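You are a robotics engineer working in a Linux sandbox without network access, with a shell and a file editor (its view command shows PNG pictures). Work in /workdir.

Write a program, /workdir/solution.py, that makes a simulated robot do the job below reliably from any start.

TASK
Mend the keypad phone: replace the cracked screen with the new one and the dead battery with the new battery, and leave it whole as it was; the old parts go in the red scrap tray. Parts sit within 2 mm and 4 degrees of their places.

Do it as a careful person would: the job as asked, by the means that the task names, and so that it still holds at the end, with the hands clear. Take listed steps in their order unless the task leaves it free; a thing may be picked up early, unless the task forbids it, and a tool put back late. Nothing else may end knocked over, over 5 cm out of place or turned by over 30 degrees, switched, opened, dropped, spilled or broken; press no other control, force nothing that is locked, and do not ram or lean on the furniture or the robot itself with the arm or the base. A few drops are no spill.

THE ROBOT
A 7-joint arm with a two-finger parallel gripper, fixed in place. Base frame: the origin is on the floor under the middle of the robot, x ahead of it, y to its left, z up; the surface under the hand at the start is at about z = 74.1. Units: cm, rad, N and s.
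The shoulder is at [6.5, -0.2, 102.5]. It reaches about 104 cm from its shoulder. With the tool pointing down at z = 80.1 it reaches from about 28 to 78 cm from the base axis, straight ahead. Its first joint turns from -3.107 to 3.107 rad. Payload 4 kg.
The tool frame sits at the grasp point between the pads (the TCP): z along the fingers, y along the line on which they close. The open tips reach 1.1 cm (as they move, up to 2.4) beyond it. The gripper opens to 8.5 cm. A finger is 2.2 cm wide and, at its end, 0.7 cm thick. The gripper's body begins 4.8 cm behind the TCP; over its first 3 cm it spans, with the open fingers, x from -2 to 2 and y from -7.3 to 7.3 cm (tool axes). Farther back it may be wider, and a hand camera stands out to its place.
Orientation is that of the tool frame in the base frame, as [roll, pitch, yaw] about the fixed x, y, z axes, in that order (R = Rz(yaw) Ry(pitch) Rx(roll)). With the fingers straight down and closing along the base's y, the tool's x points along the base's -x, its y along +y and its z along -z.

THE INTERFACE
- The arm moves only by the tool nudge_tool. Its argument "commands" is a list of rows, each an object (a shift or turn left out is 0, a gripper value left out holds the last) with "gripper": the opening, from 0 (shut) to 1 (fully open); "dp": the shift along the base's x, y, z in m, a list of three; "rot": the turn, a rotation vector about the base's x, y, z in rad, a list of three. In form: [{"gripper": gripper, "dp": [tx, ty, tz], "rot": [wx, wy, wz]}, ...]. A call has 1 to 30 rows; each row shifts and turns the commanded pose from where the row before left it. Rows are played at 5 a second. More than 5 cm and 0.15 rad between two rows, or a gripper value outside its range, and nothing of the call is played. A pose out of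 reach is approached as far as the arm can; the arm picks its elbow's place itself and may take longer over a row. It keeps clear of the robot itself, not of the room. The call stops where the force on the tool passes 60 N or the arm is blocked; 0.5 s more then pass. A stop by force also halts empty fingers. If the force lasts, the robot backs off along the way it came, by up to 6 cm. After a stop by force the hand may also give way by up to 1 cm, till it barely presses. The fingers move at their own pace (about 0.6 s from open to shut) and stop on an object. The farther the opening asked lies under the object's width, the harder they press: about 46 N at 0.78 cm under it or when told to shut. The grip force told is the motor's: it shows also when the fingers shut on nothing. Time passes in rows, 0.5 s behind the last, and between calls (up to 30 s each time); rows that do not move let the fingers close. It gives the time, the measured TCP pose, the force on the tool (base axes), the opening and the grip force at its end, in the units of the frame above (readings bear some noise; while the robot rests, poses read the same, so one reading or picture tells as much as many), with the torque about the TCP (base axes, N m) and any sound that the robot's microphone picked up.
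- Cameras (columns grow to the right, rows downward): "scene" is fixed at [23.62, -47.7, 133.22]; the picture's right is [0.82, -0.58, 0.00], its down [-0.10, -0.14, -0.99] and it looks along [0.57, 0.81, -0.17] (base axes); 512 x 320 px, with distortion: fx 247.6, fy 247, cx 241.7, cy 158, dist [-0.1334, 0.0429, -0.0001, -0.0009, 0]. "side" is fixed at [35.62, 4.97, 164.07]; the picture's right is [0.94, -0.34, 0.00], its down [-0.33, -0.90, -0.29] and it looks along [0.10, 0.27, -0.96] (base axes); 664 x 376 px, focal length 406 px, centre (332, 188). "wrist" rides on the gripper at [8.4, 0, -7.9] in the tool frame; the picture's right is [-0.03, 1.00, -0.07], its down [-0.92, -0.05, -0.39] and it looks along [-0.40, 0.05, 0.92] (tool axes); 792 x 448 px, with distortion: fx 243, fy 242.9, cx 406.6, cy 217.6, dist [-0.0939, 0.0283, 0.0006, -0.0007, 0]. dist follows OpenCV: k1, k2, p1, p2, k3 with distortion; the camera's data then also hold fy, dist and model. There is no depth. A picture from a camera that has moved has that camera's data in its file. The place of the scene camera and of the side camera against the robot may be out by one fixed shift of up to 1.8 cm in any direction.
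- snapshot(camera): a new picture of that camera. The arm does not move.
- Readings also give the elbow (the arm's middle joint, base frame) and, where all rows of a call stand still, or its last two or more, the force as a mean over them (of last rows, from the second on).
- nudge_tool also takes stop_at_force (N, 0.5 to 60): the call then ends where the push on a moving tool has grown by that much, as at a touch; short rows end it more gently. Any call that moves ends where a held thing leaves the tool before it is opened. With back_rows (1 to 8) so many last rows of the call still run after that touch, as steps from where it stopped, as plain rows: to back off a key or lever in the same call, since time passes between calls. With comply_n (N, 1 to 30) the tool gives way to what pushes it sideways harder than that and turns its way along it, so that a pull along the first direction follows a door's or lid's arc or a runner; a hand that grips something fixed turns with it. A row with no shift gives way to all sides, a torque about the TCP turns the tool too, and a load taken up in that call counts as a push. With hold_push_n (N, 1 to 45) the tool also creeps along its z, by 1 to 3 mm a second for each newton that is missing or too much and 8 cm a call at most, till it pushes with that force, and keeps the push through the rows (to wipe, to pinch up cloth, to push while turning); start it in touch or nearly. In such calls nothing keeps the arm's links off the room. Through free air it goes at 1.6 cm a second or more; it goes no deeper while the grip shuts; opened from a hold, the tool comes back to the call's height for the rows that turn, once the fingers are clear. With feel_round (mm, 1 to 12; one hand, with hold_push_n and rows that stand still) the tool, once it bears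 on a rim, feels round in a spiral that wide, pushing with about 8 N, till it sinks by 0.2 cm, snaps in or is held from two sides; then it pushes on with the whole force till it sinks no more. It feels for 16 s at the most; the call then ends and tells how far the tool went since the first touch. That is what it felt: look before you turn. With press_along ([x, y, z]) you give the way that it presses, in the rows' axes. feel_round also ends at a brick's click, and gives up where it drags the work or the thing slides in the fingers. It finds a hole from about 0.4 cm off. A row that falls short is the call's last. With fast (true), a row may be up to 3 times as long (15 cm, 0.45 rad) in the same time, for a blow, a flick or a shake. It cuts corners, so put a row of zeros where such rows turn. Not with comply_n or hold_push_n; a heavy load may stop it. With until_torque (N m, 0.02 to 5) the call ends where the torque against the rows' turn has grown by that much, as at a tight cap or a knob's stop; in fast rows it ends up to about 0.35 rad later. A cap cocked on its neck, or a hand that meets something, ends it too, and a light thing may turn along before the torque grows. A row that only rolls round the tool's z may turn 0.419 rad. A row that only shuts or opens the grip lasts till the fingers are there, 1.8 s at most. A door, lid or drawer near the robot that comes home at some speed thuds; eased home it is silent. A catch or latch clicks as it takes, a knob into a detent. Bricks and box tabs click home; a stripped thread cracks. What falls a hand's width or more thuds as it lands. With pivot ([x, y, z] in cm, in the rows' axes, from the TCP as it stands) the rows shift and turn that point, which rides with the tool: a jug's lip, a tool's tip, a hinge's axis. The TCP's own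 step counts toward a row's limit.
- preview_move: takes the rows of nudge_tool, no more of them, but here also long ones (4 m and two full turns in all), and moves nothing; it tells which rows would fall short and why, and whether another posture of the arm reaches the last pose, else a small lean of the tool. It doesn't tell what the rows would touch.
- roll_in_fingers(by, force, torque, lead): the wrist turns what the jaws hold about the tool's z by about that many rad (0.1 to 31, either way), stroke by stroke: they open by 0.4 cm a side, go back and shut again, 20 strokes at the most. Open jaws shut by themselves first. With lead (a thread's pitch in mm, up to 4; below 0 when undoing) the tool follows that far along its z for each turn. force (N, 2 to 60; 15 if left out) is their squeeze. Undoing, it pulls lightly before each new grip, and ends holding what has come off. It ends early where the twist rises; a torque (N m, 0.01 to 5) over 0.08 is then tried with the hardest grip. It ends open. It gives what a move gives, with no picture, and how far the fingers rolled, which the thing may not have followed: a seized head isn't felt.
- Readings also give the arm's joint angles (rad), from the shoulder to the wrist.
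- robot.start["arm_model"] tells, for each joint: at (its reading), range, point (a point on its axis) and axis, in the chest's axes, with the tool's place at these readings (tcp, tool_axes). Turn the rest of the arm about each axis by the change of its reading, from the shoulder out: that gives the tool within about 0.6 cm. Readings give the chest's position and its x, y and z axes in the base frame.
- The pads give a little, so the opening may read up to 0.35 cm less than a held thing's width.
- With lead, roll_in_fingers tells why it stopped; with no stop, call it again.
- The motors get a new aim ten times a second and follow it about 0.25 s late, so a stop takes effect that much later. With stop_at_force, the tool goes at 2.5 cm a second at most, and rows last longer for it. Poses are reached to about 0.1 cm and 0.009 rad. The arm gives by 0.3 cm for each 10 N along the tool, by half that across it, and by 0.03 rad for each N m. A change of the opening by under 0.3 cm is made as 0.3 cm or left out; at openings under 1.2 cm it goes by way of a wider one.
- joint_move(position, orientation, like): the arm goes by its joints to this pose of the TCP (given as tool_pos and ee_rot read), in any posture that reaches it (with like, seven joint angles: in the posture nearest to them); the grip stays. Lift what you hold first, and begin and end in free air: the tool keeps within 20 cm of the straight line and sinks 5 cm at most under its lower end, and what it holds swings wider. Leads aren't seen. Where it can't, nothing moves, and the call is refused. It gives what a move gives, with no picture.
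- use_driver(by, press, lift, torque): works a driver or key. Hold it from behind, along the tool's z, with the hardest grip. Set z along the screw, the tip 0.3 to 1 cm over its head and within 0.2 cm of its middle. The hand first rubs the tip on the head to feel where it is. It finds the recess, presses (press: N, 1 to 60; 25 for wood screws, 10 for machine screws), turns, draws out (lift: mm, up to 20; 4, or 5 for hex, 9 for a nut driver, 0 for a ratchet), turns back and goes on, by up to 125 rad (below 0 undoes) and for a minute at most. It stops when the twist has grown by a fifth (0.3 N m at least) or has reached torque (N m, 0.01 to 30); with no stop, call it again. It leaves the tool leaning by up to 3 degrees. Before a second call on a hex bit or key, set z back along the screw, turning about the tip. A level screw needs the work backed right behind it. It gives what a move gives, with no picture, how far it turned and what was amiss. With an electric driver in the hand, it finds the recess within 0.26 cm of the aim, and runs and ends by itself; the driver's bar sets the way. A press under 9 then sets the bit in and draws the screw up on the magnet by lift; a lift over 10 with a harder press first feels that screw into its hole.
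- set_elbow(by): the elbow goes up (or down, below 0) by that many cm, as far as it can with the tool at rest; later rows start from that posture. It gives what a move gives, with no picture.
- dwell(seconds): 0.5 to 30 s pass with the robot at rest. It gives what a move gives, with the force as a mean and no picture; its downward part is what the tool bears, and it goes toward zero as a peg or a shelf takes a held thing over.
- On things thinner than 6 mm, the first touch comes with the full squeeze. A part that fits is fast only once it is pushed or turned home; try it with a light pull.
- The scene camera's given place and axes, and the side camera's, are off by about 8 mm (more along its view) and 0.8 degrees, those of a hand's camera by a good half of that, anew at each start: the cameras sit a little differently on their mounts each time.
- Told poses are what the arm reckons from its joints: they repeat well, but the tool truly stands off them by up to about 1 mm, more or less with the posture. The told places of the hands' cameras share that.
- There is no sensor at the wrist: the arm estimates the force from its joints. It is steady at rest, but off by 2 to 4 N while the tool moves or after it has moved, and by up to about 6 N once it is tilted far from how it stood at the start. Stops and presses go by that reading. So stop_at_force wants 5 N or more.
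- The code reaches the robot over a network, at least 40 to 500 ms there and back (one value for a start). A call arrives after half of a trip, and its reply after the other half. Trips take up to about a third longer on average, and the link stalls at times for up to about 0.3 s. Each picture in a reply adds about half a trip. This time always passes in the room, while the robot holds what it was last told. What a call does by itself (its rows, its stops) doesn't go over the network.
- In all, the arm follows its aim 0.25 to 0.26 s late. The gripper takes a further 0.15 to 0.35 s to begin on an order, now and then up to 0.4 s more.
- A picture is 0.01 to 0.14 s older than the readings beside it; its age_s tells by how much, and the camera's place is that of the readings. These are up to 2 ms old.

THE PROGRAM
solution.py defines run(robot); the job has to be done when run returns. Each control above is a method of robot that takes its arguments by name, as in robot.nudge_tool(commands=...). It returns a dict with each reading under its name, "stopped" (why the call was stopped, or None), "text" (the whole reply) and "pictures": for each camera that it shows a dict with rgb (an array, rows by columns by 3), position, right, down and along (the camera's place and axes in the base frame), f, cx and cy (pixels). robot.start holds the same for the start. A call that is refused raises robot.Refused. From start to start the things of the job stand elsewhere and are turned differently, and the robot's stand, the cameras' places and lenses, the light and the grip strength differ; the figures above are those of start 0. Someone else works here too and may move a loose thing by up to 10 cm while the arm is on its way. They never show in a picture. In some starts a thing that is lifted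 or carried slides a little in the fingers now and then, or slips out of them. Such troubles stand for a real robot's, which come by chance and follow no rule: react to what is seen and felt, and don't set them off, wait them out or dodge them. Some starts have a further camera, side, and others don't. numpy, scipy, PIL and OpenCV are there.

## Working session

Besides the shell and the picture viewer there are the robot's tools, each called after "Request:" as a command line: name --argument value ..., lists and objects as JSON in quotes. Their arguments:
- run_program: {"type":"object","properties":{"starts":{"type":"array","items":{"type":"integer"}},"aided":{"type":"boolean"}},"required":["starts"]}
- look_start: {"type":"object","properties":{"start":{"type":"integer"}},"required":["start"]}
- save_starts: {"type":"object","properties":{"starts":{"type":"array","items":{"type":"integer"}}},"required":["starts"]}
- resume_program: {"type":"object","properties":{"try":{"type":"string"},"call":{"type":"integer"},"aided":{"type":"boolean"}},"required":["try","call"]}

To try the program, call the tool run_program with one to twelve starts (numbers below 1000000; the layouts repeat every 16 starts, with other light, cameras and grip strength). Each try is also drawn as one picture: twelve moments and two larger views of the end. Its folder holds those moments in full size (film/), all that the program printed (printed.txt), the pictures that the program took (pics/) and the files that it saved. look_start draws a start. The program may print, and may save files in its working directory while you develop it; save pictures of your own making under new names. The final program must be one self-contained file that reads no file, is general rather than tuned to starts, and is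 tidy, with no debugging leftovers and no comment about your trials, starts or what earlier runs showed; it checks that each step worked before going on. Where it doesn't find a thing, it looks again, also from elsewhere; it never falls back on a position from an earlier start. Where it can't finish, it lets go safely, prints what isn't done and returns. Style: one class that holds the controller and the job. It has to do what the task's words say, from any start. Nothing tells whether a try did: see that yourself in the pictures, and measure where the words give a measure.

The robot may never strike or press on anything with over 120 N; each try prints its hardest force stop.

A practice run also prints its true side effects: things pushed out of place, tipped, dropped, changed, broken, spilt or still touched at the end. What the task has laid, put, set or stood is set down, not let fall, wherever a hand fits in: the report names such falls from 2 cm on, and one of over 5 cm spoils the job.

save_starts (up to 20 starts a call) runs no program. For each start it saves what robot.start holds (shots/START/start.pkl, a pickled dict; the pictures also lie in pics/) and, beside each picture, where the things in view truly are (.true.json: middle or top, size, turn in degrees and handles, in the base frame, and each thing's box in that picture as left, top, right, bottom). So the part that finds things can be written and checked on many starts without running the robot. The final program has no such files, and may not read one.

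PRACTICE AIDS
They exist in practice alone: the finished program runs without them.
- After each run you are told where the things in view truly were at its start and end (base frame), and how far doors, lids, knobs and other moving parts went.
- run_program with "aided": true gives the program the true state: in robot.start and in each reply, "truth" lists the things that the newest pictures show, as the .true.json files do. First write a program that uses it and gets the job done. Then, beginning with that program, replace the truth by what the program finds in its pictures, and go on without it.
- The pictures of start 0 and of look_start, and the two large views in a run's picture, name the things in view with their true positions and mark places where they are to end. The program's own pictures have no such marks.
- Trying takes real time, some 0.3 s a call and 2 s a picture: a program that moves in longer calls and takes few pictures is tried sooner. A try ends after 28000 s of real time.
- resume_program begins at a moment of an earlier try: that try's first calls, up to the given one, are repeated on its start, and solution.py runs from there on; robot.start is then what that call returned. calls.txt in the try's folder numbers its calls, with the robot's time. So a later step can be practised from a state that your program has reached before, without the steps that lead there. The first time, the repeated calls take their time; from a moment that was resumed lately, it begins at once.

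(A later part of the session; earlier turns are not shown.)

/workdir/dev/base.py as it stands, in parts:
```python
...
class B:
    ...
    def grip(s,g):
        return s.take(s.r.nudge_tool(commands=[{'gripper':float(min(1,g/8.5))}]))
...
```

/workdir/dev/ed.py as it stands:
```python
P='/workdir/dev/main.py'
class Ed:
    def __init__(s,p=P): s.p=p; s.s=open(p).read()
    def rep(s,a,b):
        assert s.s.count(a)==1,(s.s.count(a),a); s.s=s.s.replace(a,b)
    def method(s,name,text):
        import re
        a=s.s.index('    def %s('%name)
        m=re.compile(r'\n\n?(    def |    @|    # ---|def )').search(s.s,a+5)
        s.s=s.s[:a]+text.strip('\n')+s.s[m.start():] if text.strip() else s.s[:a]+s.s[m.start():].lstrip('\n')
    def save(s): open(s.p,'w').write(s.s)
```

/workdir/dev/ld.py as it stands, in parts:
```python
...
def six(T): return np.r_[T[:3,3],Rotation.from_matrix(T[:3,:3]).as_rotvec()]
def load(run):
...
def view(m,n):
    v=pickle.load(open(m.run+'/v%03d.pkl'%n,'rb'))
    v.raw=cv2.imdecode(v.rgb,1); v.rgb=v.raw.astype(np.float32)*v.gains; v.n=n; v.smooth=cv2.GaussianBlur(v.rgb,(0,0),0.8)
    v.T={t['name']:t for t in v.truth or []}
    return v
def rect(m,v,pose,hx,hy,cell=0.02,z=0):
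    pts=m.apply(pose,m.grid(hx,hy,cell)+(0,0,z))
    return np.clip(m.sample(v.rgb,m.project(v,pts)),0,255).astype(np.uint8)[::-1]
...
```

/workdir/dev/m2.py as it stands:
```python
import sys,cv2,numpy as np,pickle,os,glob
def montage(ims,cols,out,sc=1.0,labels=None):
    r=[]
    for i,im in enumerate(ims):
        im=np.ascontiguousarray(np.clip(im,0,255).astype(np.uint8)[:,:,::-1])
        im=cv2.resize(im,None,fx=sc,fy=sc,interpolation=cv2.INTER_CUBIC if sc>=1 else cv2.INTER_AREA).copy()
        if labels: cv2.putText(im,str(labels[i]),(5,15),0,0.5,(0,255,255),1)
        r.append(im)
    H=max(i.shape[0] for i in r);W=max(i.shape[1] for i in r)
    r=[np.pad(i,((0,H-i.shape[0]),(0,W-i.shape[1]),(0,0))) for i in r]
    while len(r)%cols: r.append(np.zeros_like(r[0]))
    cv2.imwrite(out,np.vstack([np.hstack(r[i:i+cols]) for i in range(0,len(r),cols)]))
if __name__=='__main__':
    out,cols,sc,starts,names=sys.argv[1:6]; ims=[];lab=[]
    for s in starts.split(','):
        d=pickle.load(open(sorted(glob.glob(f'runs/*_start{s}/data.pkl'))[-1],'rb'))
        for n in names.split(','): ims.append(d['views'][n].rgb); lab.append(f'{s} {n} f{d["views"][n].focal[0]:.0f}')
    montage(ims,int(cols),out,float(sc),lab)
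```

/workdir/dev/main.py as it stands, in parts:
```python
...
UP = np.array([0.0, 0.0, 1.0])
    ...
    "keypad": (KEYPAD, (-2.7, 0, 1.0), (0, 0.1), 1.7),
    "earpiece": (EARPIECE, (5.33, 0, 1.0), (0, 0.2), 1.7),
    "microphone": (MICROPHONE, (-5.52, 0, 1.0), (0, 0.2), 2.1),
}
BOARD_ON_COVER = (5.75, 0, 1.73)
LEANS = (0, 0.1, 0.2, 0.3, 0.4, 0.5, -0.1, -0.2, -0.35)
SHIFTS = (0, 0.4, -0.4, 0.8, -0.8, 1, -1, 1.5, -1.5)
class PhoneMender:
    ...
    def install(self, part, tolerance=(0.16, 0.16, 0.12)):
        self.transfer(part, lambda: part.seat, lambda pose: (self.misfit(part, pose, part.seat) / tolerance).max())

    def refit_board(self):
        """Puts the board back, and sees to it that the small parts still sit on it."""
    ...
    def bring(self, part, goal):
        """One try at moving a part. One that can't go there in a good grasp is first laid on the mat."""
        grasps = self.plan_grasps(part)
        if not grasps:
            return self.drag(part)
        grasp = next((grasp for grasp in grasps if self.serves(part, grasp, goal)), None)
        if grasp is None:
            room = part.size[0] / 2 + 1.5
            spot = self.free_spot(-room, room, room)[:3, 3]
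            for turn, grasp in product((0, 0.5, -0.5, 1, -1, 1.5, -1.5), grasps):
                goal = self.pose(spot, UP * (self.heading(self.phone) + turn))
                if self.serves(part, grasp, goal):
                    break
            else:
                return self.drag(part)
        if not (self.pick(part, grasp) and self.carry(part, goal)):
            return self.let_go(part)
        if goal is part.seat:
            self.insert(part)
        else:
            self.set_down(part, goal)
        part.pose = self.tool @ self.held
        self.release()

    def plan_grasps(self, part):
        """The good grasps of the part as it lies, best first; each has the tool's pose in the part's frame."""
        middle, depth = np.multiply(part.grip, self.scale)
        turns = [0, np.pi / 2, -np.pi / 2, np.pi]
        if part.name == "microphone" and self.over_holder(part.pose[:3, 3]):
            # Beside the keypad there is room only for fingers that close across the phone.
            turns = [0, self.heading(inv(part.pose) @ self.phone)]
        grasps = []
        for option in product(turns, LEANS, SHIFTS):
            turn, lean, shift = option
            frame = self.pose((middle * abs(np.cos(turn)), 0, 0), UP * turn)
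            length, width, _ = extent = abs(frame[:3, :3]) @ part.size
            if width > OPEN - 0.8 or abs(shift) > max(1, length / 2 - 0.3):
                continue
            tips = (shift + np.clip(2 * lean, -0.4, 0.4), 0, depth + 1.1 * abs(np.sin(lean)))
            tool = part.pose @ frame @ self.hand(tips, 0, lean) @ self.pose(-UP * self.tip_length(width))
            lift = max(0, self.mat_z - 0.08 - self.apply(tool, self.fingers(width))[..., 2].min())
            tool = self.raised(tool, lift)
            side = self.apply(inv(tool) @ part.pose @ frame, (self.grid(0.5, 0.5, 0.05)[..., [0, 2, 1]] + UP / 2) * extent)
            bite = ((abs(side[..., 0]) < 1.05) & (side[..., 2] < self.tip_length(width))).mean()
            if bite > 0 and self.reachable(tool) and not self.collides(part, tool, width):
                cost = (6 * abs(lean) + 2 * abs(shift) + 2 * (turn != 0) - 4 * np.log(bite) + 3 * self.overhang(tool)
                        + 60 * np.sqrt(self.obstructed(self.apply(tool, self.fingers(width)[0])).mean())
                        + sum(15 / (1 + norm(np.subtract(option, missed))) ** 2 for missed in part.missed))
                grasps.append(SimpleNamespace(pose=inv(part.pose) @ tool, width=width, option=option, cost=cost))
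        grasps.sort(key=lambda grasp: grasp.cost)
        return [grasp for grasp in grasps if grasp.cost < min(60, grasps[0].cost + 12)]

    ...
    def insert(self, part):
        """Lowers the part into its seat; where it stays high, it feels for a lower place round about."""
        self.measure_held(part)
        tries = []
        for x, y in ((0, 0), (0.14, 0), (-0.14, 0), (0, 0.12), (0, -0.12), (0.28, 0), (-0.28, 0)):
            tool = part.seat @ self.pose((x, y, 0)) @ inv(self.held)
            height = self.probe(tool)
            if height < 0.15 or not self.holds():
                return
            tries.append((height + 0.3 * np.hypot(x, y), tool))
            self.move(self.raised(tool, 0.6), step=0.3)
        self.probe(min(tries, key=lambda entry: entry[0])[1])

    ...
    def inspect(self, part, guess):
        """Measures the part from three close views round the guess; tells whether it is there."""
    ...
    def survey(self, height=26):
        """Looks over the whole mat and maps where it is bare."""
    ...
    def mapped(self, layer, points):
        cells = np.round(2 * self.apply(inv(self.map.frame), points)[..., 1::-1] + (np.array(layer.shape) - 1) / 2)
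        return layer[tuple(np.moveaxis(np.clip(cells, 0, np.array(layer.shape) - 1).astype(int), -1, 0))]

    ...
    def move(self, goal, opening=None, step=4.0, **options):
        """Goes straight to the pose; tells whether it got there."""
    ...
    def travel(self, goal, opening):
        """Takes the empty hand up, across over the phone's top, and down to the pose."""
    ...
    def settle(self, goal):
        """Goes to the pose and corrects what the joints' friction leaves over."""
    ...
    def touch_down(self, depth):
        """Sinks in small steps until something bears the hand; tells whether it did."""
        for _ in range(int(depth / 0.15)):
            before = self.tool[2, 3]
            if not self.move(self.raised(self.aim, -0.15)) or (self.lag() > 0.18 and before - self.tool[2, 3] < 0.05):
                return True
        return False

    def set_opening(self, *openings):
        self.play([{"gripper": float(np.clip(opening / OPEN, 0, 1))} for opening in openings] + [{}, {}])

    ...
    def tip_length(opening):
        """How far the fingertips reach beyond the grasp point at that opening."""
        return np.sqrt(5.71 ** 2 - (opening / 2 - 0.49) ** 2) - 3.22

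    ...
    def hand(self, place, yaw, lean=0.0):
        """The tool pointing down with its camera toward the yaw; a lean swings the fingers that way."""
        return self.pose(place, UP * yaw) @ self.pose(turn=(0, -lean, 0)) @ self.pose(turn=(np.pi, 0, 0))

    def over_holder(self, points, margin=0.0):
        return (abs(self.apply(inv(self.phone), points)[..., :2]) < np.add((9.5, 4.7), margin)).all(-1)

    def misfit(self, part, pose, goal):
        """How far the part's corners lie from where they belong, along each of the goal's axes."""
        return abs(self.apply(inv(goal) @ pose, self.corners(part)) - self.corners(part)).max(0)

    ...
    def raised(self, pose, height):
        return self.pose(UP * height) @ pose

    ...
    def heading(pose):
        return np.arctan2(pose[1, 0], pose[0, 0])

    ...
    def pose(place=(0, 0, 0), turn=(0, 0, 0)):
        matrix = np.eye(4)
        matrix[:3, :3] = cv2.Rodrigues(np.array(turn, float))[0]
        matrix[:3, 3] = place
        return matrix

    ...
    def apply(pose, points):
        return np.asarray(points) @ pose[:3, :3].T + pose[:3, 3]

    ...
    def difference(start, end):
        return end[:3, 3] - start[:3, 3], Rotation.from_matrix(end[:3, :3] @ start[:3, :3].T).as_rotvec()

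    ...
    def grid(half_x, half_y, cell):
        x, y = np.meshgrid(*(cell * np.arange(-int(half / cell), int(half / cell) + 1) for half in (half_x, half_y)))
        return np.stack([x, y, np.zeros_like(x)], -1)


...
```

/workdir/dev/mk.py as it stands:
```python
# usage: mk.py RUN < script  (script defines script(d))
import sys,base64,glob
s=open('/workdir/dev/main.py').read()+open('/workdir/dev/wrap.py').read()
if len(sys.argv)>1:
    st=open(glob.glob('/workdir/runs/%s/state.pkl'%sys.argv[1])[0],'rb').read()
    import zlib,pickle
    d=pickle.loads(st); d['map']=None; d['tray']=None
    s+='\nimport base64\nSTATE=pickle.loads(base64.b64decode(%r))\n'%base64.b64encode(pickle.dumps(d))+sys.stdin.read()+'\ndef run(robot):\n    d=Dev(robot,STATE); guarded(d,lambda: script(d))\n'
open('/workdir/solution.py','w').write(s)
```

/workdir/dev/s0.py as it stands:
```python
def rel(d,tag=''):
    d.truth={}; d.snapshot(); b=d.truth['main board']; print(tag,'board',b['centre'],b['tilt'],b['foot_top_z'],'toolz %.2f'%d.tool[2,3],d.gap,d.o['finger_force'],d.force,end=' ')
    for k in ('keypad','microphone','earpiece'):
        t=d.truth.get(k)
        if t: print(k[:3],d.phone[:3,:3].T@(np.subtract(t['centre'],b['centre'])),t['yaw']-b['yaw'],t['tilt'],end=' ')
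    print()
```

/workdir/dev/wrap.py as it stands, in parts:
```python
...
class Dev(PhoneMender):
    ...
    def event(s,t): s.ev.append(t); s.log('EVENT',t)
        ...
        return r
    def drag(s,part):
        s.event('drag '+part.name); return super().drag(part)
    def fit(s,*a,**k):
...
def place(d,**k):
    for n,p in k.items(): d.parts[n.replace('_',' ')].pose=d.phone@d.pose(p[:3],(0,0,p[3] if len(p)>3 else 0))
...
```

```bash
cd /workdir/dev; cat > t.py <<'E'
from ld import *
m=load('026_start65'); ims=[]
for n in (0,2,3,4):
    v=view(m,n); ims.append(cv2.resize(v.raw[260:370,330:465],None,fx=5,fy=5,interpolation=cv2.INTER_CUBIC)); print(six(inv(m.phone)@v.tool))
cv2.imwrite('/workdir/tmp/a.png',np.vstack([np.hstack(ims[:2]),np.hstack(ims[2:])])[...,::-1])
E
python t.py
```

```text
[-6.268  0.324  3.768  3.138 -0.001 -0.   ]
[-6.247  0.332  3.818  3.138 -0.001 -0.   ]
[-6.225  0.327  3.908  3.138 -0.001  0.005]
[-6.202  0.399  4.018  3.138 -0.001 -0.   ]
```

View /workdir/tmp/a.png

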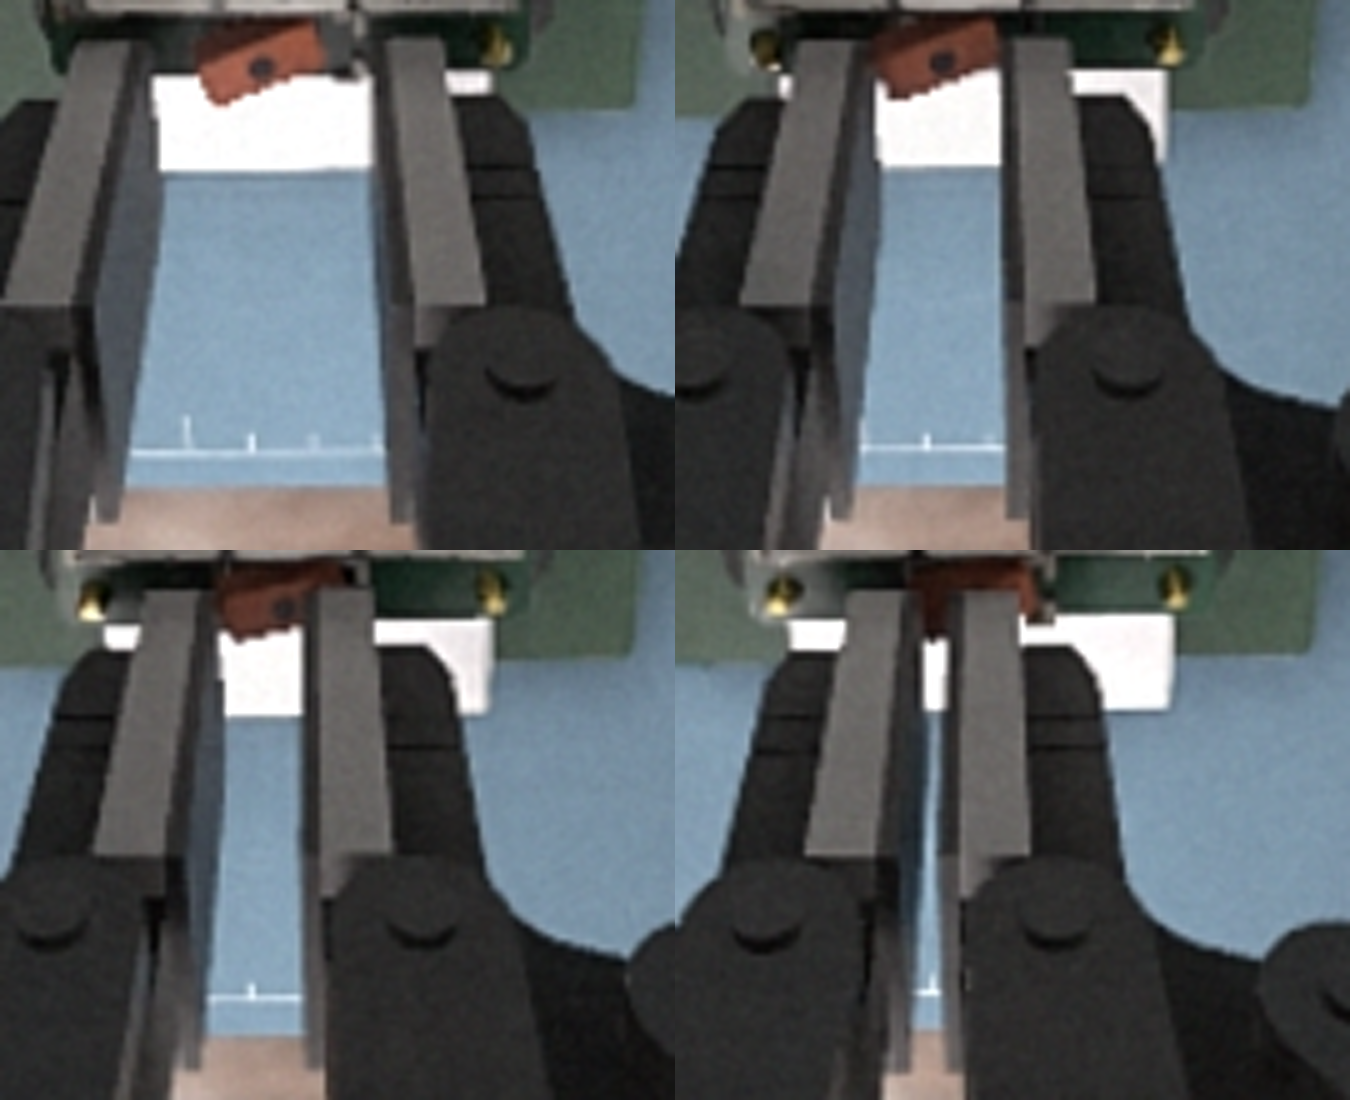

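```bash
cd /workdir/dev; python - <<'E'
from ed import Ed
e=Ed()
e.method('drag','''    def drag(self, part, goal):
        """Slides a part that the fingers can't get round to the goal, with their shut ends on its top."""
        top = self.apply(part.pose, (part.grip[0] * self.scale, 0, part.size[2]))
        top -= max(0, 1.1 - part.size[0] / 2) * self.phone[:3, 0]
        tools = [self.hand(top + 0.8 * UP, self.heading(self.phone), lean) @ self.pose(-UP * self.tip_length(0))
                 for lean in (0, 0.1, 0.2, 0.4, 0.6)]
        tool, self.close_views = next(filter(self.reachable, tools), tools[-1]), []
        self.travel(tool, 0)
        self.settle(tool)
        if self.touch_down(1.8):
            start, end = (self.pose((*pose[:2, 3], part.pose[2, 3]), UP * self.heading(pose)) for pose in (part.pose, goal))
            contact = inv(start) @ self.aim
            for x, y in OFFSETS[:5]:
                part.pose = end @ self.pose((x, y, 0))
                if not self.move(part.pose @ contact, step=0.4, stop_at_force=20):
                    break
        self.move(self.raised(self.tool, 2))

    def open_place(self, part):
        """The part's pose a little farther out on the bare mat."""
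        self.survey()
        outline = self.grid(*part.size[:2] / 2, 0.25)
        poses = [self.pose((4 * np.cos(angle), 4 * np.sin(angle), 0)) @ part.pose for angle in np.arange(0, 6.3, 0.2)]
        return max(poses, key=lambda pose: self.mapped(self.map.room, self.apply(pose, outline)).mean())
''')
e.rep('''        grasps = self.plan_grasps(part)
        if not grasps:
            return self.drag(part)
''','''        if goal is part.seat and part.size[0] < 2 and self.misfit(part, part.pose, goal).max() < 0.9:
            return self.drag(part, goal)
        grasps = self.plan_grasps(part)
        if not grasps:
            return self.drag(part, self.open_place(part))
''')
e.rep('''            else:
                return self.drag(part)
''','''            else:
                return self.drag(part, self.open_place(part))
''')
e.rep('((0, 0), (0.14, 0), (-0.14, 0), (0, 0.12), (0, -0.12), (0.28, 0), (-0.28, 0)):','OFFSETS:')
e.rep('''LEANS = (''','''OFFSETS = ((0, 0), (0.14, 0), (-0.14, 0), (0, 0.12), (0, -0.12), (0.28, 0), (-0.28, 0))
LEANS = (''')
e.rep('''        turns = [0, np.pi / 2, -np.pi / 2, np.pi]
        if part.name == "microphone" and self.over_holder(part.pose[:3, 3]):
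            # Beside the keypad there is room only for fingers that close across the phone.
            turns = [0, self.heading(inv(part.pose) @ self.phone)]
''','')
e.rep('product(turns, LEANS, SHIFTS)','product(TURNS, LEANS, SHIFTS)')
e.rep('''LEANS = (''','''TURNS = (0, np.pi / 2, -np.pi / 2, np.pi)
LEANS = (''')
e.rep('(-5.52, 0, 1.0), (0, 0.2), 2.1)','(-5.52, 0, 1.0), (0, 0.1), 2.1)')
e.rep('(5.33, 0, 1.0), (0, 0.2), 1.7)','(5.33, 0, 1.0), (0, 0.1), 1.7)')
e.save()
e=Ed('/workdir/dev/wrap.py')
e.rep("""    def drag(s,part):
        s.event('drag '+part.name); return super().drag(part)""","""    def drag(s,part,goal):
        s.event('drag '+part.name); return super().drag(part,goal)""")
e.save()
E
cat > s1.py <<'E'
def script(d):
    place(d,cover=(2,-25.04,-3.42)); d.survey(); d.refit_board()
E
cat s1.py | python mk.py 016_start65
```

```text
(no output)
```

Request:
resume_program --try "022_start65" --call 441 --aided true

```text
start 65: the program ran to its end; ended at 783 s after 101 calls; force stops 0; side effects: none; picture: runs/027_start65/film.png
truly, at the start (base frame, cm): new battery middle [61.7, 34.1, 75.1], turned -27.0 degrees; new screen middle [55.0, 37.4, 75.0], turned -25.0 degrees; keypad middle [51.6, 47.4, 79.0], turned -49.0 degrees; front cover middle [53.6, 49.2, 78.4], turned -49.0 degrees; cracked screen middle [55.3, 50.6, 78.8], turned -49.0 degrees; scrap tray top [38.7, 58.0, 74.5], turned -78.0 degrees; spares rest middle [59.1, 30.5, 74.7], turned -52.0 degrees
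truly, at the end (base frame, cm): new screen middle [55.0, 37.4, 75.0], turned -25.0 degrees; main board middle [53.7, 49.2, 78.6], turned -49.0 degrees; keypad middle [51.7, 47.4, 79.0], turned -49.0 degrees; earpiece middle [57.6, 52.7, 78.8], turned -49.0 degrees; microphone middle [49.4, 45.7, 78.9], turned -44.0 degrees; front cover middle [71.7, 31.7, 75.0], turned -49.0 degrees; cracked screen middle [39.4, 55.3, 74.8], turned 12.0 degrees; dead battery middle [38.2, 60.8, 74.9], turned 12.0 degrees; scrap tray top [38.7, 58.0, 74.5], turned -79.0 degrees; red scrap tray middle [38.7, 58.0, 75.4], turned -79.0 degrees; spares rest middle [59.1, 30.5, 74.7], turned -52.0 degrees; parts rest middle [51.7, 71.3, 74.6], turned -24.0 degrees; leaflet middle [76.1, 70.5, 86.7], turned -55.0 degrees
cpu 16 picks 0 drag microphone|drag microphone
```

```bash
cd /workdir/runs; cut -c1-200 027_start65/log.txt
```

```text
  21  672 inspect board True views [4, 5, 6] first 0.83 best 0.83 seat [ 0.021  0.05  -0.053  0.     0.    -0.   ] h 4.20 moved [ 0.02  0.05 -0.05] true [-0.04 -0.   -0.26] 0
  21  672 inspect keypad True views [4, 5, 6] first 0.86 best 0.86 seat [ 0.038  0.004 -0.043  0.     0.    -0.011] h 4.37 moved [ 0.04  0.   -0.04] true [-0.02 -0.   -0.35] 0
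  30  683 inspect microphone True views [7, 8, 9] first 0.44 best 0.95 seat [0.017 0.301 0.021 0.    0.    0.31 ] h 4.44 moved [0.02 0.3  0.02] true [ 0.06 -0.05 -0.17] 12
  30  683 EVENT drag microphone
  61  724 inspect microphone True views [10, 11, 12] first 0.51 best 0.94 seat [-0.015  0.232 -0.036  0.     0.     0.188] h 4.38 moved [-0.04  0.3  -0.06] true [ 0.08 -0.02 -0.23] 12
  61  724 EVENT drag microphone
  92  766 inspect microphone True views [13, 14, 15] first 0.48 best 0.92 seat [-0.037  0.178  0.019  0.     0.     0.125] h 4.44 moved [-0.06  0.25  0.06] true [ 0.   -0.08 -0.17] 11
 101  782 inspect earpiece True views [16, 17, 18] first 0.86 best 0.86 seat [-0.004  0.024 -0.059  0.     0.     0.004] h 4.36 moved [-0.    0.02 -0.06] true [ 0.05 -0.03 -0.19] 0
```

```bash
cd /workdir/dev; cat > s1.py <<'E'
def script(d):
    p=d.parts['microphone']; seat=p.seat@d.pose((0.02,0.05,0)); w=p.size[1]
    for k in range(3):
        tool=seat@d.hand((-0.78,0,0.28),0,0)@d.pose(-UP*d.tip_length(w))
        d.travel(d.raised(tool,1),w+1.6); d.settle(d.raised(tool,1)); d.move(tool,step=0.3); d.settle(tool)
        d.set_opening(w+1.05,w+0.7,w+0.35,w-0.05); rel(d,'shut'); d.set_opening(w+1); d.move(d.raised(tool,2)); rel(d,'open')
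    d.inspect(p,seat)
E
cat s0.py s1.py | python mk.py 016_start65
```

```text
(no output)
```

Request:
resume_program --try "022_start65" --call 441 --aided true

```text
start 65: the program ran to its end; ended at 734 s after 72 calls; force stops 0; side effects: none; picture: runs/028_start65/film.png
truly, at the start (base frame, cm): new battery middle [61.7, 34.1, 75.1], turned -27.0 degrees; new screen middle [55.0, 37.4, 75.0], turned -25.0 degrees; keypad middle [51.6, 47.4, 79.0], turned -49.0 degrees; front cover middle [53.6, 49.2, 78.4], turned -49.0 degrees; cracked screen middle [55.3, 50.6, 78.8], turned -49.0 degrees; scrap tray top [38.7, 58.0, 74.5], turned -78.0 degrees; spares rest middle [59.1, 30.5, 74.7], turned -52.0 degrees
truly, at the end (base frame, cm): new screen middle [55.0, 37.4, 75.0], turned -25.0 degrees; main board middle [53.7, 49.2, 78.6], turned -49.0 degrees; keypad middle [51.7, 47.3, 79.0], turned -49.0 degrees; earpiece middle [57.6, 52.7, 78.8], turned -48.0 degrees; microphone middle [49.5, 45.6, 78.9], turned -33.0 degrees; front cover middle [71.7, 31.7, 75.0], turned -49.0 degrees; cracked screen middle [39.4, 55.3, 74.8], turned 12.0 degrees; dead battery middle [38.2, 60.8, 74.9], turned 12.0 degrees; scrap tray top [38.7, 58.0, 74.5], turned -79.0 degrees; red scrap tray middle [38.7, 58.0, 75.4], turned -79.0 degrees; spares rest middle [59.1, 30.5, 74.7], turned -52.0 degrees; parts rest middle [51.7, 71.3, 74.6], turned -24.0 degrees; leaflet middle [76.1, 70.5, 86.7], turned -55.0 degrees
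shut board [53.7, 49.2, 78.5] 0 [78.4, 78.7] toolz 81.32 1.12 1.2 [0.5, -0.1, 3.7] key [-2.76 -0.11  0.5 ] -1.0 0 mic [-5.53  0.07  0.3 ] 12.0 10 ear [5.24 0.05 0.2 ] 0.0 0 
open board [53.7, 49.2, 78.6] 0 [78.4, 78.7] toolz 83.18 2.2 0.0 [-0.5, 0.1, -0.6] key [-2.76 -0.11  0.4 ] -1.0 0 mic [-5.53  0.07  0.3 ] 14.0 10 ear [5.24 0.05 0.2 ] 0.0 0 
shut board [53.7, 49.2, 78.5] 0 [78.4, 78.7] toolz 81.30 1.16 0.5 [0.0, 1.0, 3.0] key [-2.76 -0.11  0.5 ] 0.0 0 mic [-5.6 -0.   0.4] 14.0 17 ear [5.24 0.05 0.2 ] 1.0 0 
open board [53.7, 49.2, 78.6] 0 [78.4, 78.7] toolz 83.25 2.2 0.1 [0.0, -0.1, 0.3] key [-2.76 -0.11  0.4 ] 0.0 0 mic [-5.61  0.14  0.3 ] 15.0 9 ear [5.24 0.05 0.2 ] 1.0 0 
shut board [53.7, 49.2, 78.5] 0 [78.4, 78.7] toolz 81.32 1.16 0.1 [1.1, 1.1, 1.7] key [-2.76 -0.11  0.5 ] 0.0 0 mic [-5.6 -0.   0.4] 15.0 11 ear [5.24 0.05 0.2 ] 1.0 0 
open board [53.7, 49.2, 78.6] 0 [78.4, 78.7] toolz 83.23 2.16 0.1 [0.3, 0.7, 0.1] key [-2.76 -0.11  0.4 ] 0.0 0 mic [-5.53  0.07  0.3 ] 16.0 9 ear [5.24 0.05 0.2 ] 1.0 0 
cpu 1 picks 0
```

```bash
cd /workdir/dev; cut -c1-200 ../runs/028_start65/log.txt; cat > t.py <<'E'
from ld import *
m=load('028_start65'); ims=[]
for n in (1,5,6,7,8):
    ims.append(rect(m,view(m,n),m.parts['microphone'].seat,1.2,1.4,0.007,0.3))
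m=load('016_start54')
for n in (36,69,70,71,72):
    ims.append(rect(m,view(m,n),m.parts['microphone'].seat,1.2,1.4,0.007,0.3))
cv2.imwrite('/workdir/tmp/a.png',np.vstack([np.hstack(ims[:5]),np.hstack(ims[5:])])[...,::-1])
E
python t.py
```

```text
  72  733 inspect microphone True views [6, 7, 8] first 0.92 best 0.92 seat [-0.017  0.057  0.011  0.     0.     0.3  ] h 4.43 moved [-0.04  0.01  0.01] true [-0.   -0.06 -0.18] 9
```

View /workdir/tmp/a.png

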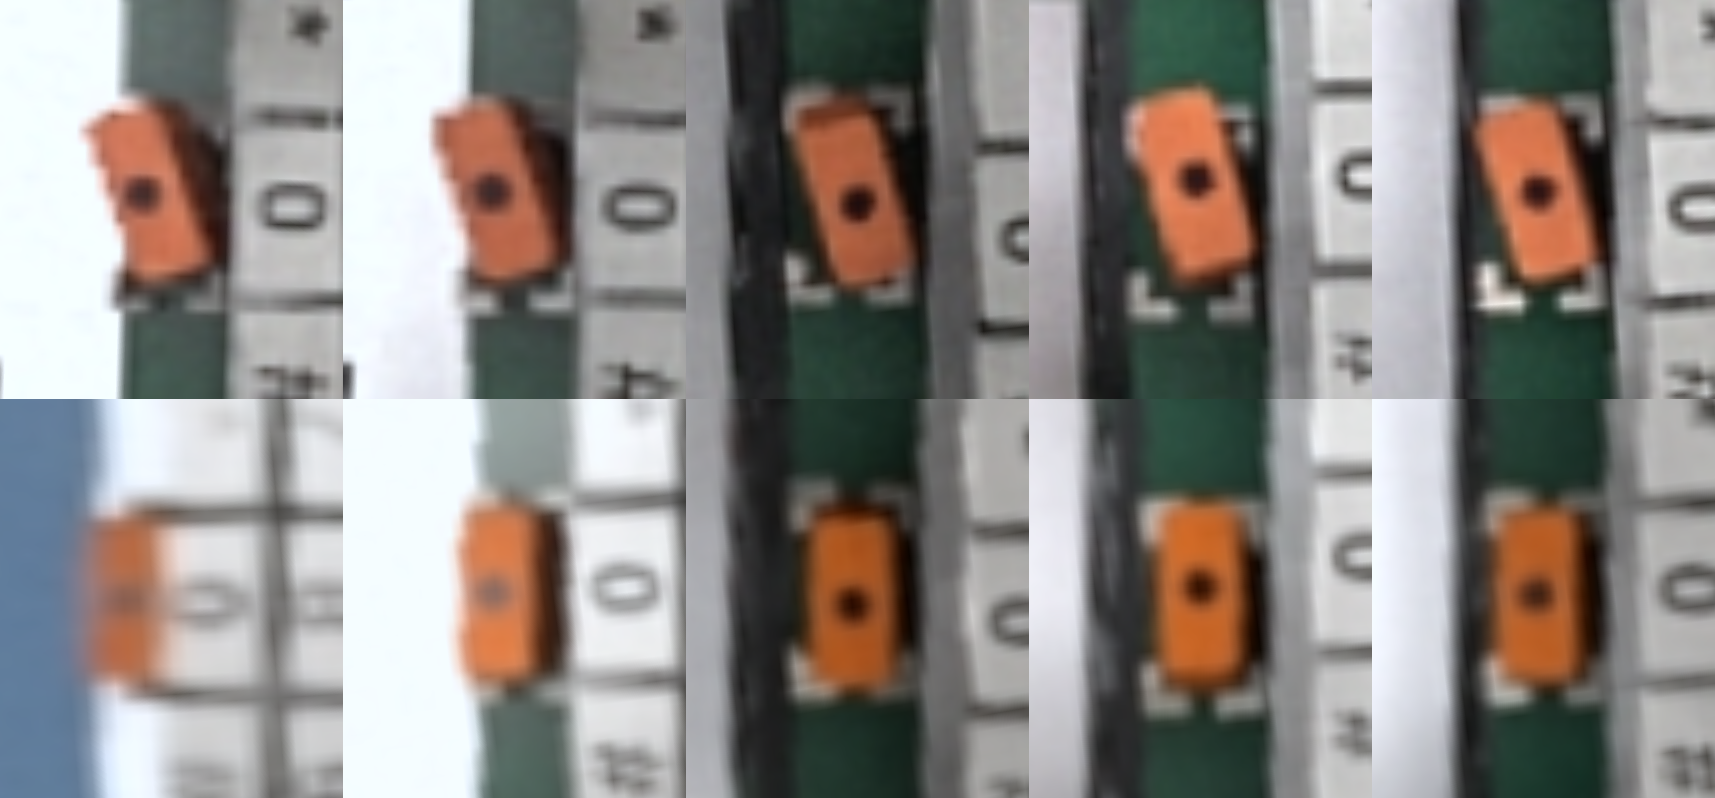

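```bash
cd /workdir/dev; python - <<'E'
from ed import Ed
e=Ed()
a=e.s.index('            start, end = (self.pose((*pose'); b=e.s.index('        self.move(self.raised(self.tool, 2))\n\n    def open_place')
e.s=e.s[:a]+'''            # The arm gives a little, so the hand goes farther than the part has to.
            more = 1 + 0.3 / self.misfit(part, part.pose, goal).max()
            shift, turn = self.difference(part.pose, goal)
            way = self.pose(part.pose[:3, 3] + more * shift * (1, 1, 0), more * turn * UP) @ self.pose(-part.pose[:3, 3])
            if self.move(way @ self.aim, step=0.1, stop_at_force=20):
                part.pose = goal
'''+e.s[b:]
e.rep('for x, y in OFFSETS:','for x, y in ((0, 0), (0.14, 0), (-0.14, 0), (0, 0.12), (0, -0.12), (0.28, 0), (-0.28, 0)):')
e.rep('''OFFSETS = ((0, 0), (0.14, 0), (-0.14, 0), (0, 0.12), (0, -0.12), (0.28, 0), (-0.28, 0))
''','')
e.rep('self.install(self.parts[name], 0.14)','self.install(self.parts[name], 0.125)')
e.save()
E
cat > s1.py <<'E'
def script(d):
    place(d,cover=(2,-25.04,-3.42)); d.survey(); d.refit_board()
E
cat s1.py | python mk.py 016_start65
```

```text
(no output)
```

Request:
resume_program --try "022_start65" --call 441 --aided true

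```text
start 65: the program ran to its end; ended at 841 s after 149 calls; force stops 0; side effects: none; picture: runs/029_start65/film.png
truly, at the start (base frame, cm): new battery middle [61.7, 34.1, 75.1], turned -27.0 degrees; new screen middle [55.0, 37.4, 75.0], turned -25.0 degrees; keypad middle [51.6, 47.4, 79.0], turned -49.0 degrees; front cover middle [53.6, 49.2, 78.4], turned -49.0 degrees; cracked screen middle [55.3, 50.6, 78.8], turned -49.0 degrees; scrap tray top [38.7, 58.0, 74.5], turned -78.0 degrees; spares rest middle [59.1, 30.5, 74.7], turned -52.0 degrees
truly, at the end (base frame, cm): new screen middle [55.0, 37.4, 75.0], turned -25.0 degrees; main board middle [53.7, 49.2, 78.6], turned -49.0 degrees; keypad middle [51.7, 47.4, 79.0], turned -49.0 degrees; earpiece middle [57.6, 52.7, 78.8], turned -49.0 degrees; microphone middle [49.4, 45.7, 78.9], turned -45.0 degrees; front cover middle [71.7, 31.7, 75.0], turned -49.0 degrees; cracked screen middle [39.4, 55.3, 74.8], turned 12.0 degrees; dead battery middle [38.2, 60.8, 74.9], turned 12.0 degrees; scrap tray top [38.7, 58.0, 74.5], turned -79.0 degrees; red scrap tray middle [38.7, 58.0, 75.4], turned -79.0 degrees; spares rest middle [59.1, 30.5, 74.7], turned -52.0 degrees; parts rest middle [51.7, 71.3, 74.6], turned -24.0 degrees; leaflet middle [76.1, 70.5, 86.7], turned -55.0 degrees
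cpu 16 picks 0 drag microphone|drag microphone|drag microphone|drag microphone
```

Request:
resume_program --try "016_start65" --call 546 --aided true

```text
start 65: the program ran to its end; ended at 1041 s after 168 calls; force stops 0; side effects: none; picture: runs/030_start65/film.png
truly, at the start (base frame, cm): new battery middle [61.7, 34.1, 75.1], turned -27.0 degrees; new screen middle [55.0, 37.4, 75.0], turned -25.0 degrees; keypad middle [51.6, 47.4, 79.0], turned -49.0 degrees; front cover middle [53.6, 49.2, 78.4], turned -49.0 degrees; cracked screen middle [55.3, 50.6, 78.8], turned -49.0 degrees; scrap tray top [38.7, 58.0, 74.5], turned -78.0 degrees; spares rest middle [59.1, 30.5, 74.7], turned -52.0 degrees
truly, at the end (base frame, cm): new battery middle [53.0, 48.7, 77.9], turned -48.0 degrees; new screen middle [55.0, 37.4, 75.0], turned -25.0 degrees; main board middle [53.6, 49.1, 78.6], turned -48.0 degrees; keypad middle [51.6, 47.4, 79.0], turned -48.0 degrees; earpiece middle [57.6, 52.7, 78.8], turned -48.0 degrees; microphone middle [49.5, 45.5, 78.8], turned -47.0 degrees; front cover middle [71.4, 31.9, 75.0], turned -48.0 degrees; cracked screen middle [39.4, 55.3, 74.8], turned 12.0 degrees; dead battery middle [38.2, 60.8, 74.9], turned 12.0 degrees; scrap tray top [38.7, 58.0, 74.5], turned -79.0 degrees; red scrap tray middle [38.7, 58.0, 75.4], turned -79.0 degrees; spares rest middle [59.1, 30.5, 74.7], turned -52.0 degrees; parts rest middle [51.7, 71.3, 74.6], turned -24.0 degrees; leaflet middle [76.1, 70.5, 86.7], turned -55.0 degrees
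cpu 8 picks 4 slid keypad [-0.18 -0.4   0.11]|DROP@112
```

```bash
cd /workdir/runs; cut -c1-200 029_start65/log.txt 030_start65/log.txt
```

```text
  21  672 inspect board True views [4, 5, 6] first 0.84 best 0.84 seat [ 0.016  0.045 -0.064  0.     0.    -0.   ] h 4.19 moved [ 0.02  0.05 -0.06] true [-0.04 -0.01 -0.27] 0
  21  672 inspect keypad True views [4, 5, 6] first 0.86 best 0.86 seat [ 0.034 -0.    -0.057  0.     0.    -0.011] h 4.36 moved [ 0.03 -0.   -0.06] true [-0.02 -0.01 -0.36] 0
  30  683 inspect microphone True views [7, 8, 9] first 0.41 best 0.94 seat [0.025 0.294 0.012 0.    0.    0.315] h 4.43 moved [0.02 0.29 0.01] true [ 0.07 -0.05 -0.18] 12
  30  683 EVENT drag microphone
  58  722 inspect microphone True views [10, 11, 12] first 0.48 best 0.93 seat [0.013 0.285 0.014 0.    0.    0.27 ] h 4.43 moved [-0.    0.24  0.01] true [ 0.07 -0.07 -0.18] 12
  58  722 EVENT drag microphone
  85  759 inspect microphone True views [13, 14, 15] first 0.50 best 0.94 seat [-0.013  0.239  0.015  0.     0.     0.128] h 4.43 moved [-0.03  0.19  0.02] true [ 0.08 -0.02 -0.18] 12
  85  759 EVENT drag microphone
 112  796 inspect microphone True views [16, 17, 18] first 0.93 best 0.93 seat [0.006 0.219 0.05  0.    0.    0.087] h 4.47 moved [-0.01  0.17  0.05] true [ 0.01 -0.02 -0.14] 12
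 112  796 EVENT drag microphone
 140  830 inspect microphone True views [19, 20, 21] first 0.95 best 0.95 seat [-0.002  0.186  0.013  0.     0.     0.097] h 4.43 moved [-0.02  0.14  0.01] true [ 0.02 -0.05 -0.18] 12
 149  840 inspect earpiece True views [22, 23, 24] first 0.87 best 0.87 seat [-0.021  0.011 -0.047  0.     0.    -0.012] h 4.37 moved [-0.02  0.01 -0.05] true [ 0.05 -0.05 -0.18] 0
  21  845 inspect board True views [4, 5, 6] first 0.81 best 0.81 seat [-0.016 -0.102  0.203  0.003  0.037  0.015] h 4.46 moved [-0.02 -0.1   0.2 ] true [ 0.04 -0.04 -0.21] 2
  21  845 grasp board [0.  0.2 0. ] cost 7.8 [ 2.16 -0.    1.64  0.   -0.2   0.  ]
  29  857 pick board True view 7 gap-w -0.01 ff 69.5 lag 0.00 [-0.2, 0.6, 0.8]
  29  857 carry board to [0.   0.   0.84 0.   0.   0.  ]
  33  861 held board view 8 first 0.73 [-0.05  0.    0.   -0.    0.02  0.  ] best 0.73 [-0.05  0.    0.   -0.    0.02  0.  ]
  36  867   peck [ 0.05  0.01 -0.02  0.   -0.   -0.  ] [-0.8, -1.2, 2.7]
  36  867 insert board
  50  883 inspect board True views [9, 10, 11] first 0.78 best 0.78 seat [-0.02  -0.002 -0.025  0.     0.     0.001] h 4.23 moved [-0.07 -0.01 -0.  ] true [-0.03  0.03 -0.24] 0
  50  883 inspect keypad True views [9, 10, 11] first 0.86 best 0.86 seat [ 0.011  0.306  0.084  0.     0.    -0.018] h 4.50 moved [0.01 0.31 0.08] true [ 0.06  0.01 -0.32] 3
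  50  883 grasp keypad [0 0 0] cost 4.5 [ 0.    0.    2.36  0.    0.   -0.  ]
  63  902 pick keypad True view 12 gap-w -0.01 ff 2.6 lag -0.08 [-0.7, 0.2, 1.0]
  63  902 carry keypad to [-2.71 -0.    1.    0.    0.    0.  ]
  67  906 held keypad view 13 first 0.83 [ 0.16 -0.04  0.    0.   -0.05 -0.  ] best 0.83 [ 0.16 -0.04  0.    0.   -0.05 -0.  ]
  74  916   peck [ 0.02 -0.02  0.02 -0.   -0.   -0.  ] [-1.1, -0.7, 4.6]
  74  916 insert keypad
  88  933 inspect keypad True views [14, 15, 16] first 0.94 best 0.94 seat [ 0.199 -0.02   0.026  0.002 -0.043 -0.002] h 4.44 moved [0.2  0.01 0.  ] true [ 0.01 -0.02 -0.38] 2
  88  933 grasp keypad [0 0 0] cost 4.5 [-0.   -0.    2.36  0.    0.   -0.  ]
 101  951 pick keypad True view 17 gap-w -0.09 ff 8.2 lag 0.33 [-1.0, -0.3, 4.2]
 101  951 carry keypad to [-2.71 -0.    1.    0.    0.    0.  ]
 105  954 held keypad view 18 first 0.43 [-0.05 -0.   -0.   -0.   -0.01  0.  ] best 0.78 [-0.18  0.   -0.4   0.    0.11 -0.  ]
 105  954 EVENT slid keypad [-0.18 -0.4   0.11]
 112  965 EVENT DROP@112
 112  965 stopped in row 7: the held thing left the tool; the commanded pose is now the measured one [-0.1, -0.7, 0.1] [-2.86  0.02  3.91] [0.991, 0.983, 0.415, 1.093, -0.387, 1.035, 0.138] 3.92
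 112  965   peck [-0.02  0.01 -0.19 -0.01  0.01 -0.  ] [-0.1, -0.7, 0.1]
 112  965 insert keypad
 125  980 inspect keypad True views [19, 20, 21] first 0.93 best 0.93 seat [ 0.082 -0.022 -0.053  0.     0.     0.002] h 4.36 moved [ 0.12 -0.03  0.13] true [ 0.03  0.01 -0.36] 0
 125  980 inspect microphone True views [19, 20, 21] first 0.14 best 0.89 seat [-0.257  1.234  0.026  0.     0.     0.142] h 4.44 moved [-0.26  1.23  0.03] true [ 0.04  0.07 -0.17] 12
 125  980 grasp microphone [ 0.   0.  -0.8] cost 3.1 [-0.8   0.    2.59  0.    0.    0.  ]
 138 1004 pick microphone True view 22 gap-w 0.04 ff 80.9 lag 0.10 [-2.0, 2.5, 3.3]
 138 1004 carry microphone to [-5.52 -0.01  1.    0.    0.    0.  ]
 142 1008 held microphone view 23 first 0.36 [-0.09  0.03  0.    0.    0.01 -0.  ] best 0.54 [-0.24  0.11 -0.07  0.    0.22  0.  ]
 145 1014   peck [ 0.03  0.   -0.02  0.   -0.   -0.  ] [-0.3, -1.1, 4.6]
 145 1014 insert microphone
 159 1031 inspect microphone True views [24, 25, 26] first 0.94 best 0.94 seat [-0.107  0.    -0.055  0.     0.     0.052] h 4.36 moved [-0.12  0.   -0.03] true [-0.03 -0.06 -0.15] 0
 168 1040 inspect earpiece True views [27, 28, 29] first 0.86 best 0.86 seat [-0.04   0.013 -0.02   0.     0.     0.007] h 4.40 moved [-0.04  0.01 -0.02] true [ 0.03 -0.06 -0.15] 0
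```

```bash
cd /workdir/dev; python - <<'E'
from ed import Ed
e=Ed()
e.rep('''        if goal is part.seat and part.size[0] < 2 and self.misfit(part, part.pose, goal).max() < 0.9:
            return self.drag(part, goal)
''','''        shift, turn = self.difference(part.pose, goal)
        if part.size[0] < 2 and norm(shift) < 0.7 and norm(turn) > 0.13:
            return self.drag(part, goal)
''')
e.save()
E
cat s1.py | python mk.py 016_start65
```

```text
(no output)
```

Request:
resume_program --try "022_start65" --call 441 --aided true

```text
start 65: the program ran to its end; ended at 964 s after 203 calls; force stops 0; side effects: none; picture: runs/031_start65/film.png
truly, at the start (base frame, cm): new battery middle [61.7, 34.1, 75.1], turned -27.0 degrees; new screen middle [55.0, 37.4, 75.0], turned -25.0 degrees; keypad middle [51.6, 47.4, 79.0], turned -49.0 degrees; front cover middle [53.6, 49.2, 78.4], turned -49.0 degrees; cracked screen middle [55.3, 50.6, 78.8], turned -49.0 degrees; scrap tray top [38.7, 58.0, 74.5], turned -78.0 degrees; spares rest middle [59.1, 30.5, 74.7], turned -52.0 degrees
truly, at the end (base frame, cm): new screen middle [55.0, 37.4, 75.0], turned -25.0 degrees; main board middle [53.6, 49.2, 78.6], turned -49.0 degrees; keypad middle [51.6, 47.4, 79.0], turned -49.0 degrees; earpiece middle [57.6, 52.7, 78.8], turned -49.0 degrees; microphone middle [49.4, 45.7, 79.1], turned -27.0 degrees; front cover middle [71.7, 31.7, 75.0], turned -49.0 degrees; cracked screen middle [39.4, 55.3, 74.8], turned 12.0 degrees; dead battery middle [38.2, 60.8, 74.9], turned 12.0 degrees; scrap tray top [38.7, 58.0, 74.5], turned -79.0 degrees; red scrap tray middle [38.7, 58.0, 75.4], turned -79.0 degrees; spares rest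 middle [59.1, 30.5, 74.7], turned -52.0 degrees; parts rest middle [51.7, 71.3, 74.6], turned -24.0 degrees; leaflet middle [76.1, 70.5, 86.7], turned -55.0 degrees
File "solution.py", line 472, in locate
    raise RuntimeError(f"the {part.name} is not to be found")
RuntimeError: the microphone is not to be found

cpu 62 picks 1 drag microphone|drag microphone|pick failed microphone|miss microphone|miss microphone|miss microphone|miss microphone|miss microphone|miss microphone|miss microphone
```

```bash
cd /workdir/runs; cut -c1-200 031_start65/log.txt
```

```text
  21  672 inspect board True views [4, 5, 6] first 0.84 best 0.84 seat [ 0.016  0.045 -0.064  0.     0.    -0.   ] h 4.19 moved [ 0.02  0.05 -0.06] true [-0.04 -0.01 -0.27] 0
  21  672 inspect keypad True views [4, 5, 6] first 0.86 best 0.86 seat [ 0.034 -0.    -0.057  0.     0.    -0.011] h 4.36 moved [ 0.03 -0.   -0.06] true [-0.02 -0.01 -0.36] 0
  30  683 inspect microphone True views [7, 8, 9] first 0.43 best 0.93 seat [0.024 0.297 0.008 0.    0.    0.328] h 4.43 moved [0.02 0.3  0.01] true [ 0.07 -0.05 -0.18] 12
  30  683 EVENT drag microphone
  57  722 inspect microphone True views [10, 11, 12] first 0.54 best 0.94 seat [0.012 0.27  0.016 0.    0.    0.278] h 4.43 moved [-0.    0.22  0.02] true [ 0.08 -0.08 -0.18] 12
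  57  722 EVENT drag microphone
  84  761 inspect microphone True views [13, 14, 15] first 0.94 best 0.94 seat [0.044 0.243 0.046 0.    0.    0.099] h 4.46 moved [0.03 0.2  0.05] true [ 0.02 -0.08 -0.15] 12
  84  761 grasp microphone [ 0  0 -1] cost 5.3 [-1.   -0.    2.59  0.    0.   -0.  ]
  93  776 pick microphone False view 16 gap-w -0.72 ff 17.3 lag 0.15 [0.1, 0.4, 3.7]
  93  776 EVENT pick failed microphone
 116  810 inspect microphone False views [20, 21, 22] first 0.54 best 0.63
 116  810 EVENT miss microphone
 137  853 inspect microphone False views [27, 28, 29] first 0.00 best 0.55
 137  853 EVENT miss microphone
 146  868 inspect microphone False views [30, 31, 32] first 0.44 best 0.50
 146  868 EVENT miss microphone
 155  880 inspect microphone False views [33, 34, 35] first 0.20 best 0.35
 155  880 EVENT miss microphone
 176  924 inspect microphone False views [40, 41, 42] first 0.52 best 0.62
 176  924 EVENT miss microphone
 185  937 inspect microphone False views [43, 44, 45] first 0.07 best 0.60
 185  937 EVENT miss microphone
 203  963 inspect microphone False views [49, 50, 51] first 0.00 best 0.80
 203  963 EVENT miss microphone
e], 0.125)
    ~~~~~~~~~~~~^^^^^^^^^^^^^^^^^^^^^^^^^
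  File "solution.py", line 125, in install
    self.transfer(part, lambda: part.seat, lambda pose: (self.misfit(part, pose, part.seat) / tolerance).max())
    ~~~~~~~~~~~~~^^^^^^^^^^^^^^^^^^^^^^^^^^^^^^^^^^^^^^^^^^^^^^^^^^^^^^^^^^^^^^^^^^^^^^^^^^^^^^^^^^^^^^^^^^^^^^
  File "solution.py", line 161, in transfer
    if error(self.locate(part)) < 1 + 0.1 * attempt:
             ~~~~~~~~~~~^^^^^^
  File "solution.py", line 472, in locate
    raise RuntimeError(f"the {part.name} is not to be found")
RuntimeError: the microphone is not to be found
```

```bash
cd /workdir/dev; python - <<'E'
from ed import Ed
e=Ed()
e.rep('''            # Closing in steps spares the part a jolt; the rubber keypad buckles in a firm grip.
            self.set_opening(*np.add(grasp.width, (0.2, -0.2) if part.name == "keypad" else (0.4, 0.05, -0.3, -0.8)))
''','''            # Closing in steps spares the part a jolt; the riders would buckle or flip in a firm grip.
            self.set_opening(*np.add(grasp.width, (0.2, -0.2) if part.name in RIDERS else (0.4, 0.05, -0.3, -0.8)))
''')
e.rep('''BOARD_ON_COVER = (5.75, 0, 1.73)
''','''RIDERS = ("keypad", "microphone", "earpiece")
BOARD_ON_COVER = (5.75, 0, 1.73)
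''')
e.rep('for name in ("keypad", "microphone", "earpiece", "new screen"):','for name in (*RIDERS, "new screen"):')
e.rep('for name in ("keypad", "microphone", "earpiece"):','for name in RIDERS:')
e.rep('return -0.5 < self.gap - self.width < 0.3','return -0.5 < self.gap - self.width < 0.3 and self.squeeze > 1.2')
e.rep('''        self.gap, self.force, self.report = reply["finger_gap"], reply["force"], reply["text"]
''','''        self.gap, self.squeeze = reply["finger_gap"], reply["finger_force"]
        self.force, self.report = reply["force"], reply["text"]
''')
e.save()
E
cat s1.py | python mk.py 016_start65
```

```text
(no output)
```

Request:
resume_program --try "022_start65" --call 441 --aided true

```text
start 65: the program ran to its end; ended at 862 s after 165 calls; force stops 0; side effects: none; picture: runs/032_start65/film.png
truly, at the start (base frame, cm): new battery middle [61.7, 34.1, 75.1], turned -27.0 degrees; new screen middle [55.0, 37.4, 75.0], turned -25.0 degrees; keypad middle [51.6, 47.4, 79.0], turned -49.0 degrees; front cover middle [53.6, 49.2, 78.4], turned -49.0 degrees; cracked screen middle [55.3, 50.6, 78.8], turned -49.0 degrees; scrap tray top [38.7, 58.0, 74.5], turned -78.0 degrees; spares rest middle [59.1, 30.5, 74.7], turned -52.0 degrees
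truly, at the end (base frame, cm): new screen middle [55.0, 37.4, 75.0], turned -25.0 degrees; main board middle [53.7, 49.2, 78.6], turned -49.0 degrees; keypad middle [51.7, 47.4, 79.0], turned -49.0 degrees; earpiece middle [57.6, 52.7, 78.8], turned -49.0 degrees; microphone middle [49.5, 45.6, 78.8], turned -49.0 degrees; front cover middle [71.7, 31.7, 75.0], turned -49.0 degrees; cracked screen middle [39.4, 55.3, 74.8], turned 12.0 degrees; dead battery middle [38.2, 60.8, 74.9], turned 12.0 degrees; scrap tray top [38.7, 58.0, 74.5], turned -79.0 degrees; red scrap tray middle [38.7, 58.0, 75.4], turned -79.0 degrees; spares rest middle [59.1, 30.5, 74.7], turned -52.0 degrees; parts rest middle [51.7, 71.3, 74.6], turned -24.0 degrees; leaflet middle [76.1, 70.5, 86.7], turned -55.0 degrees
cpu 13 picks 2 drag microphone|drag microphone|pick failed microphone|pecks microphone 3
```

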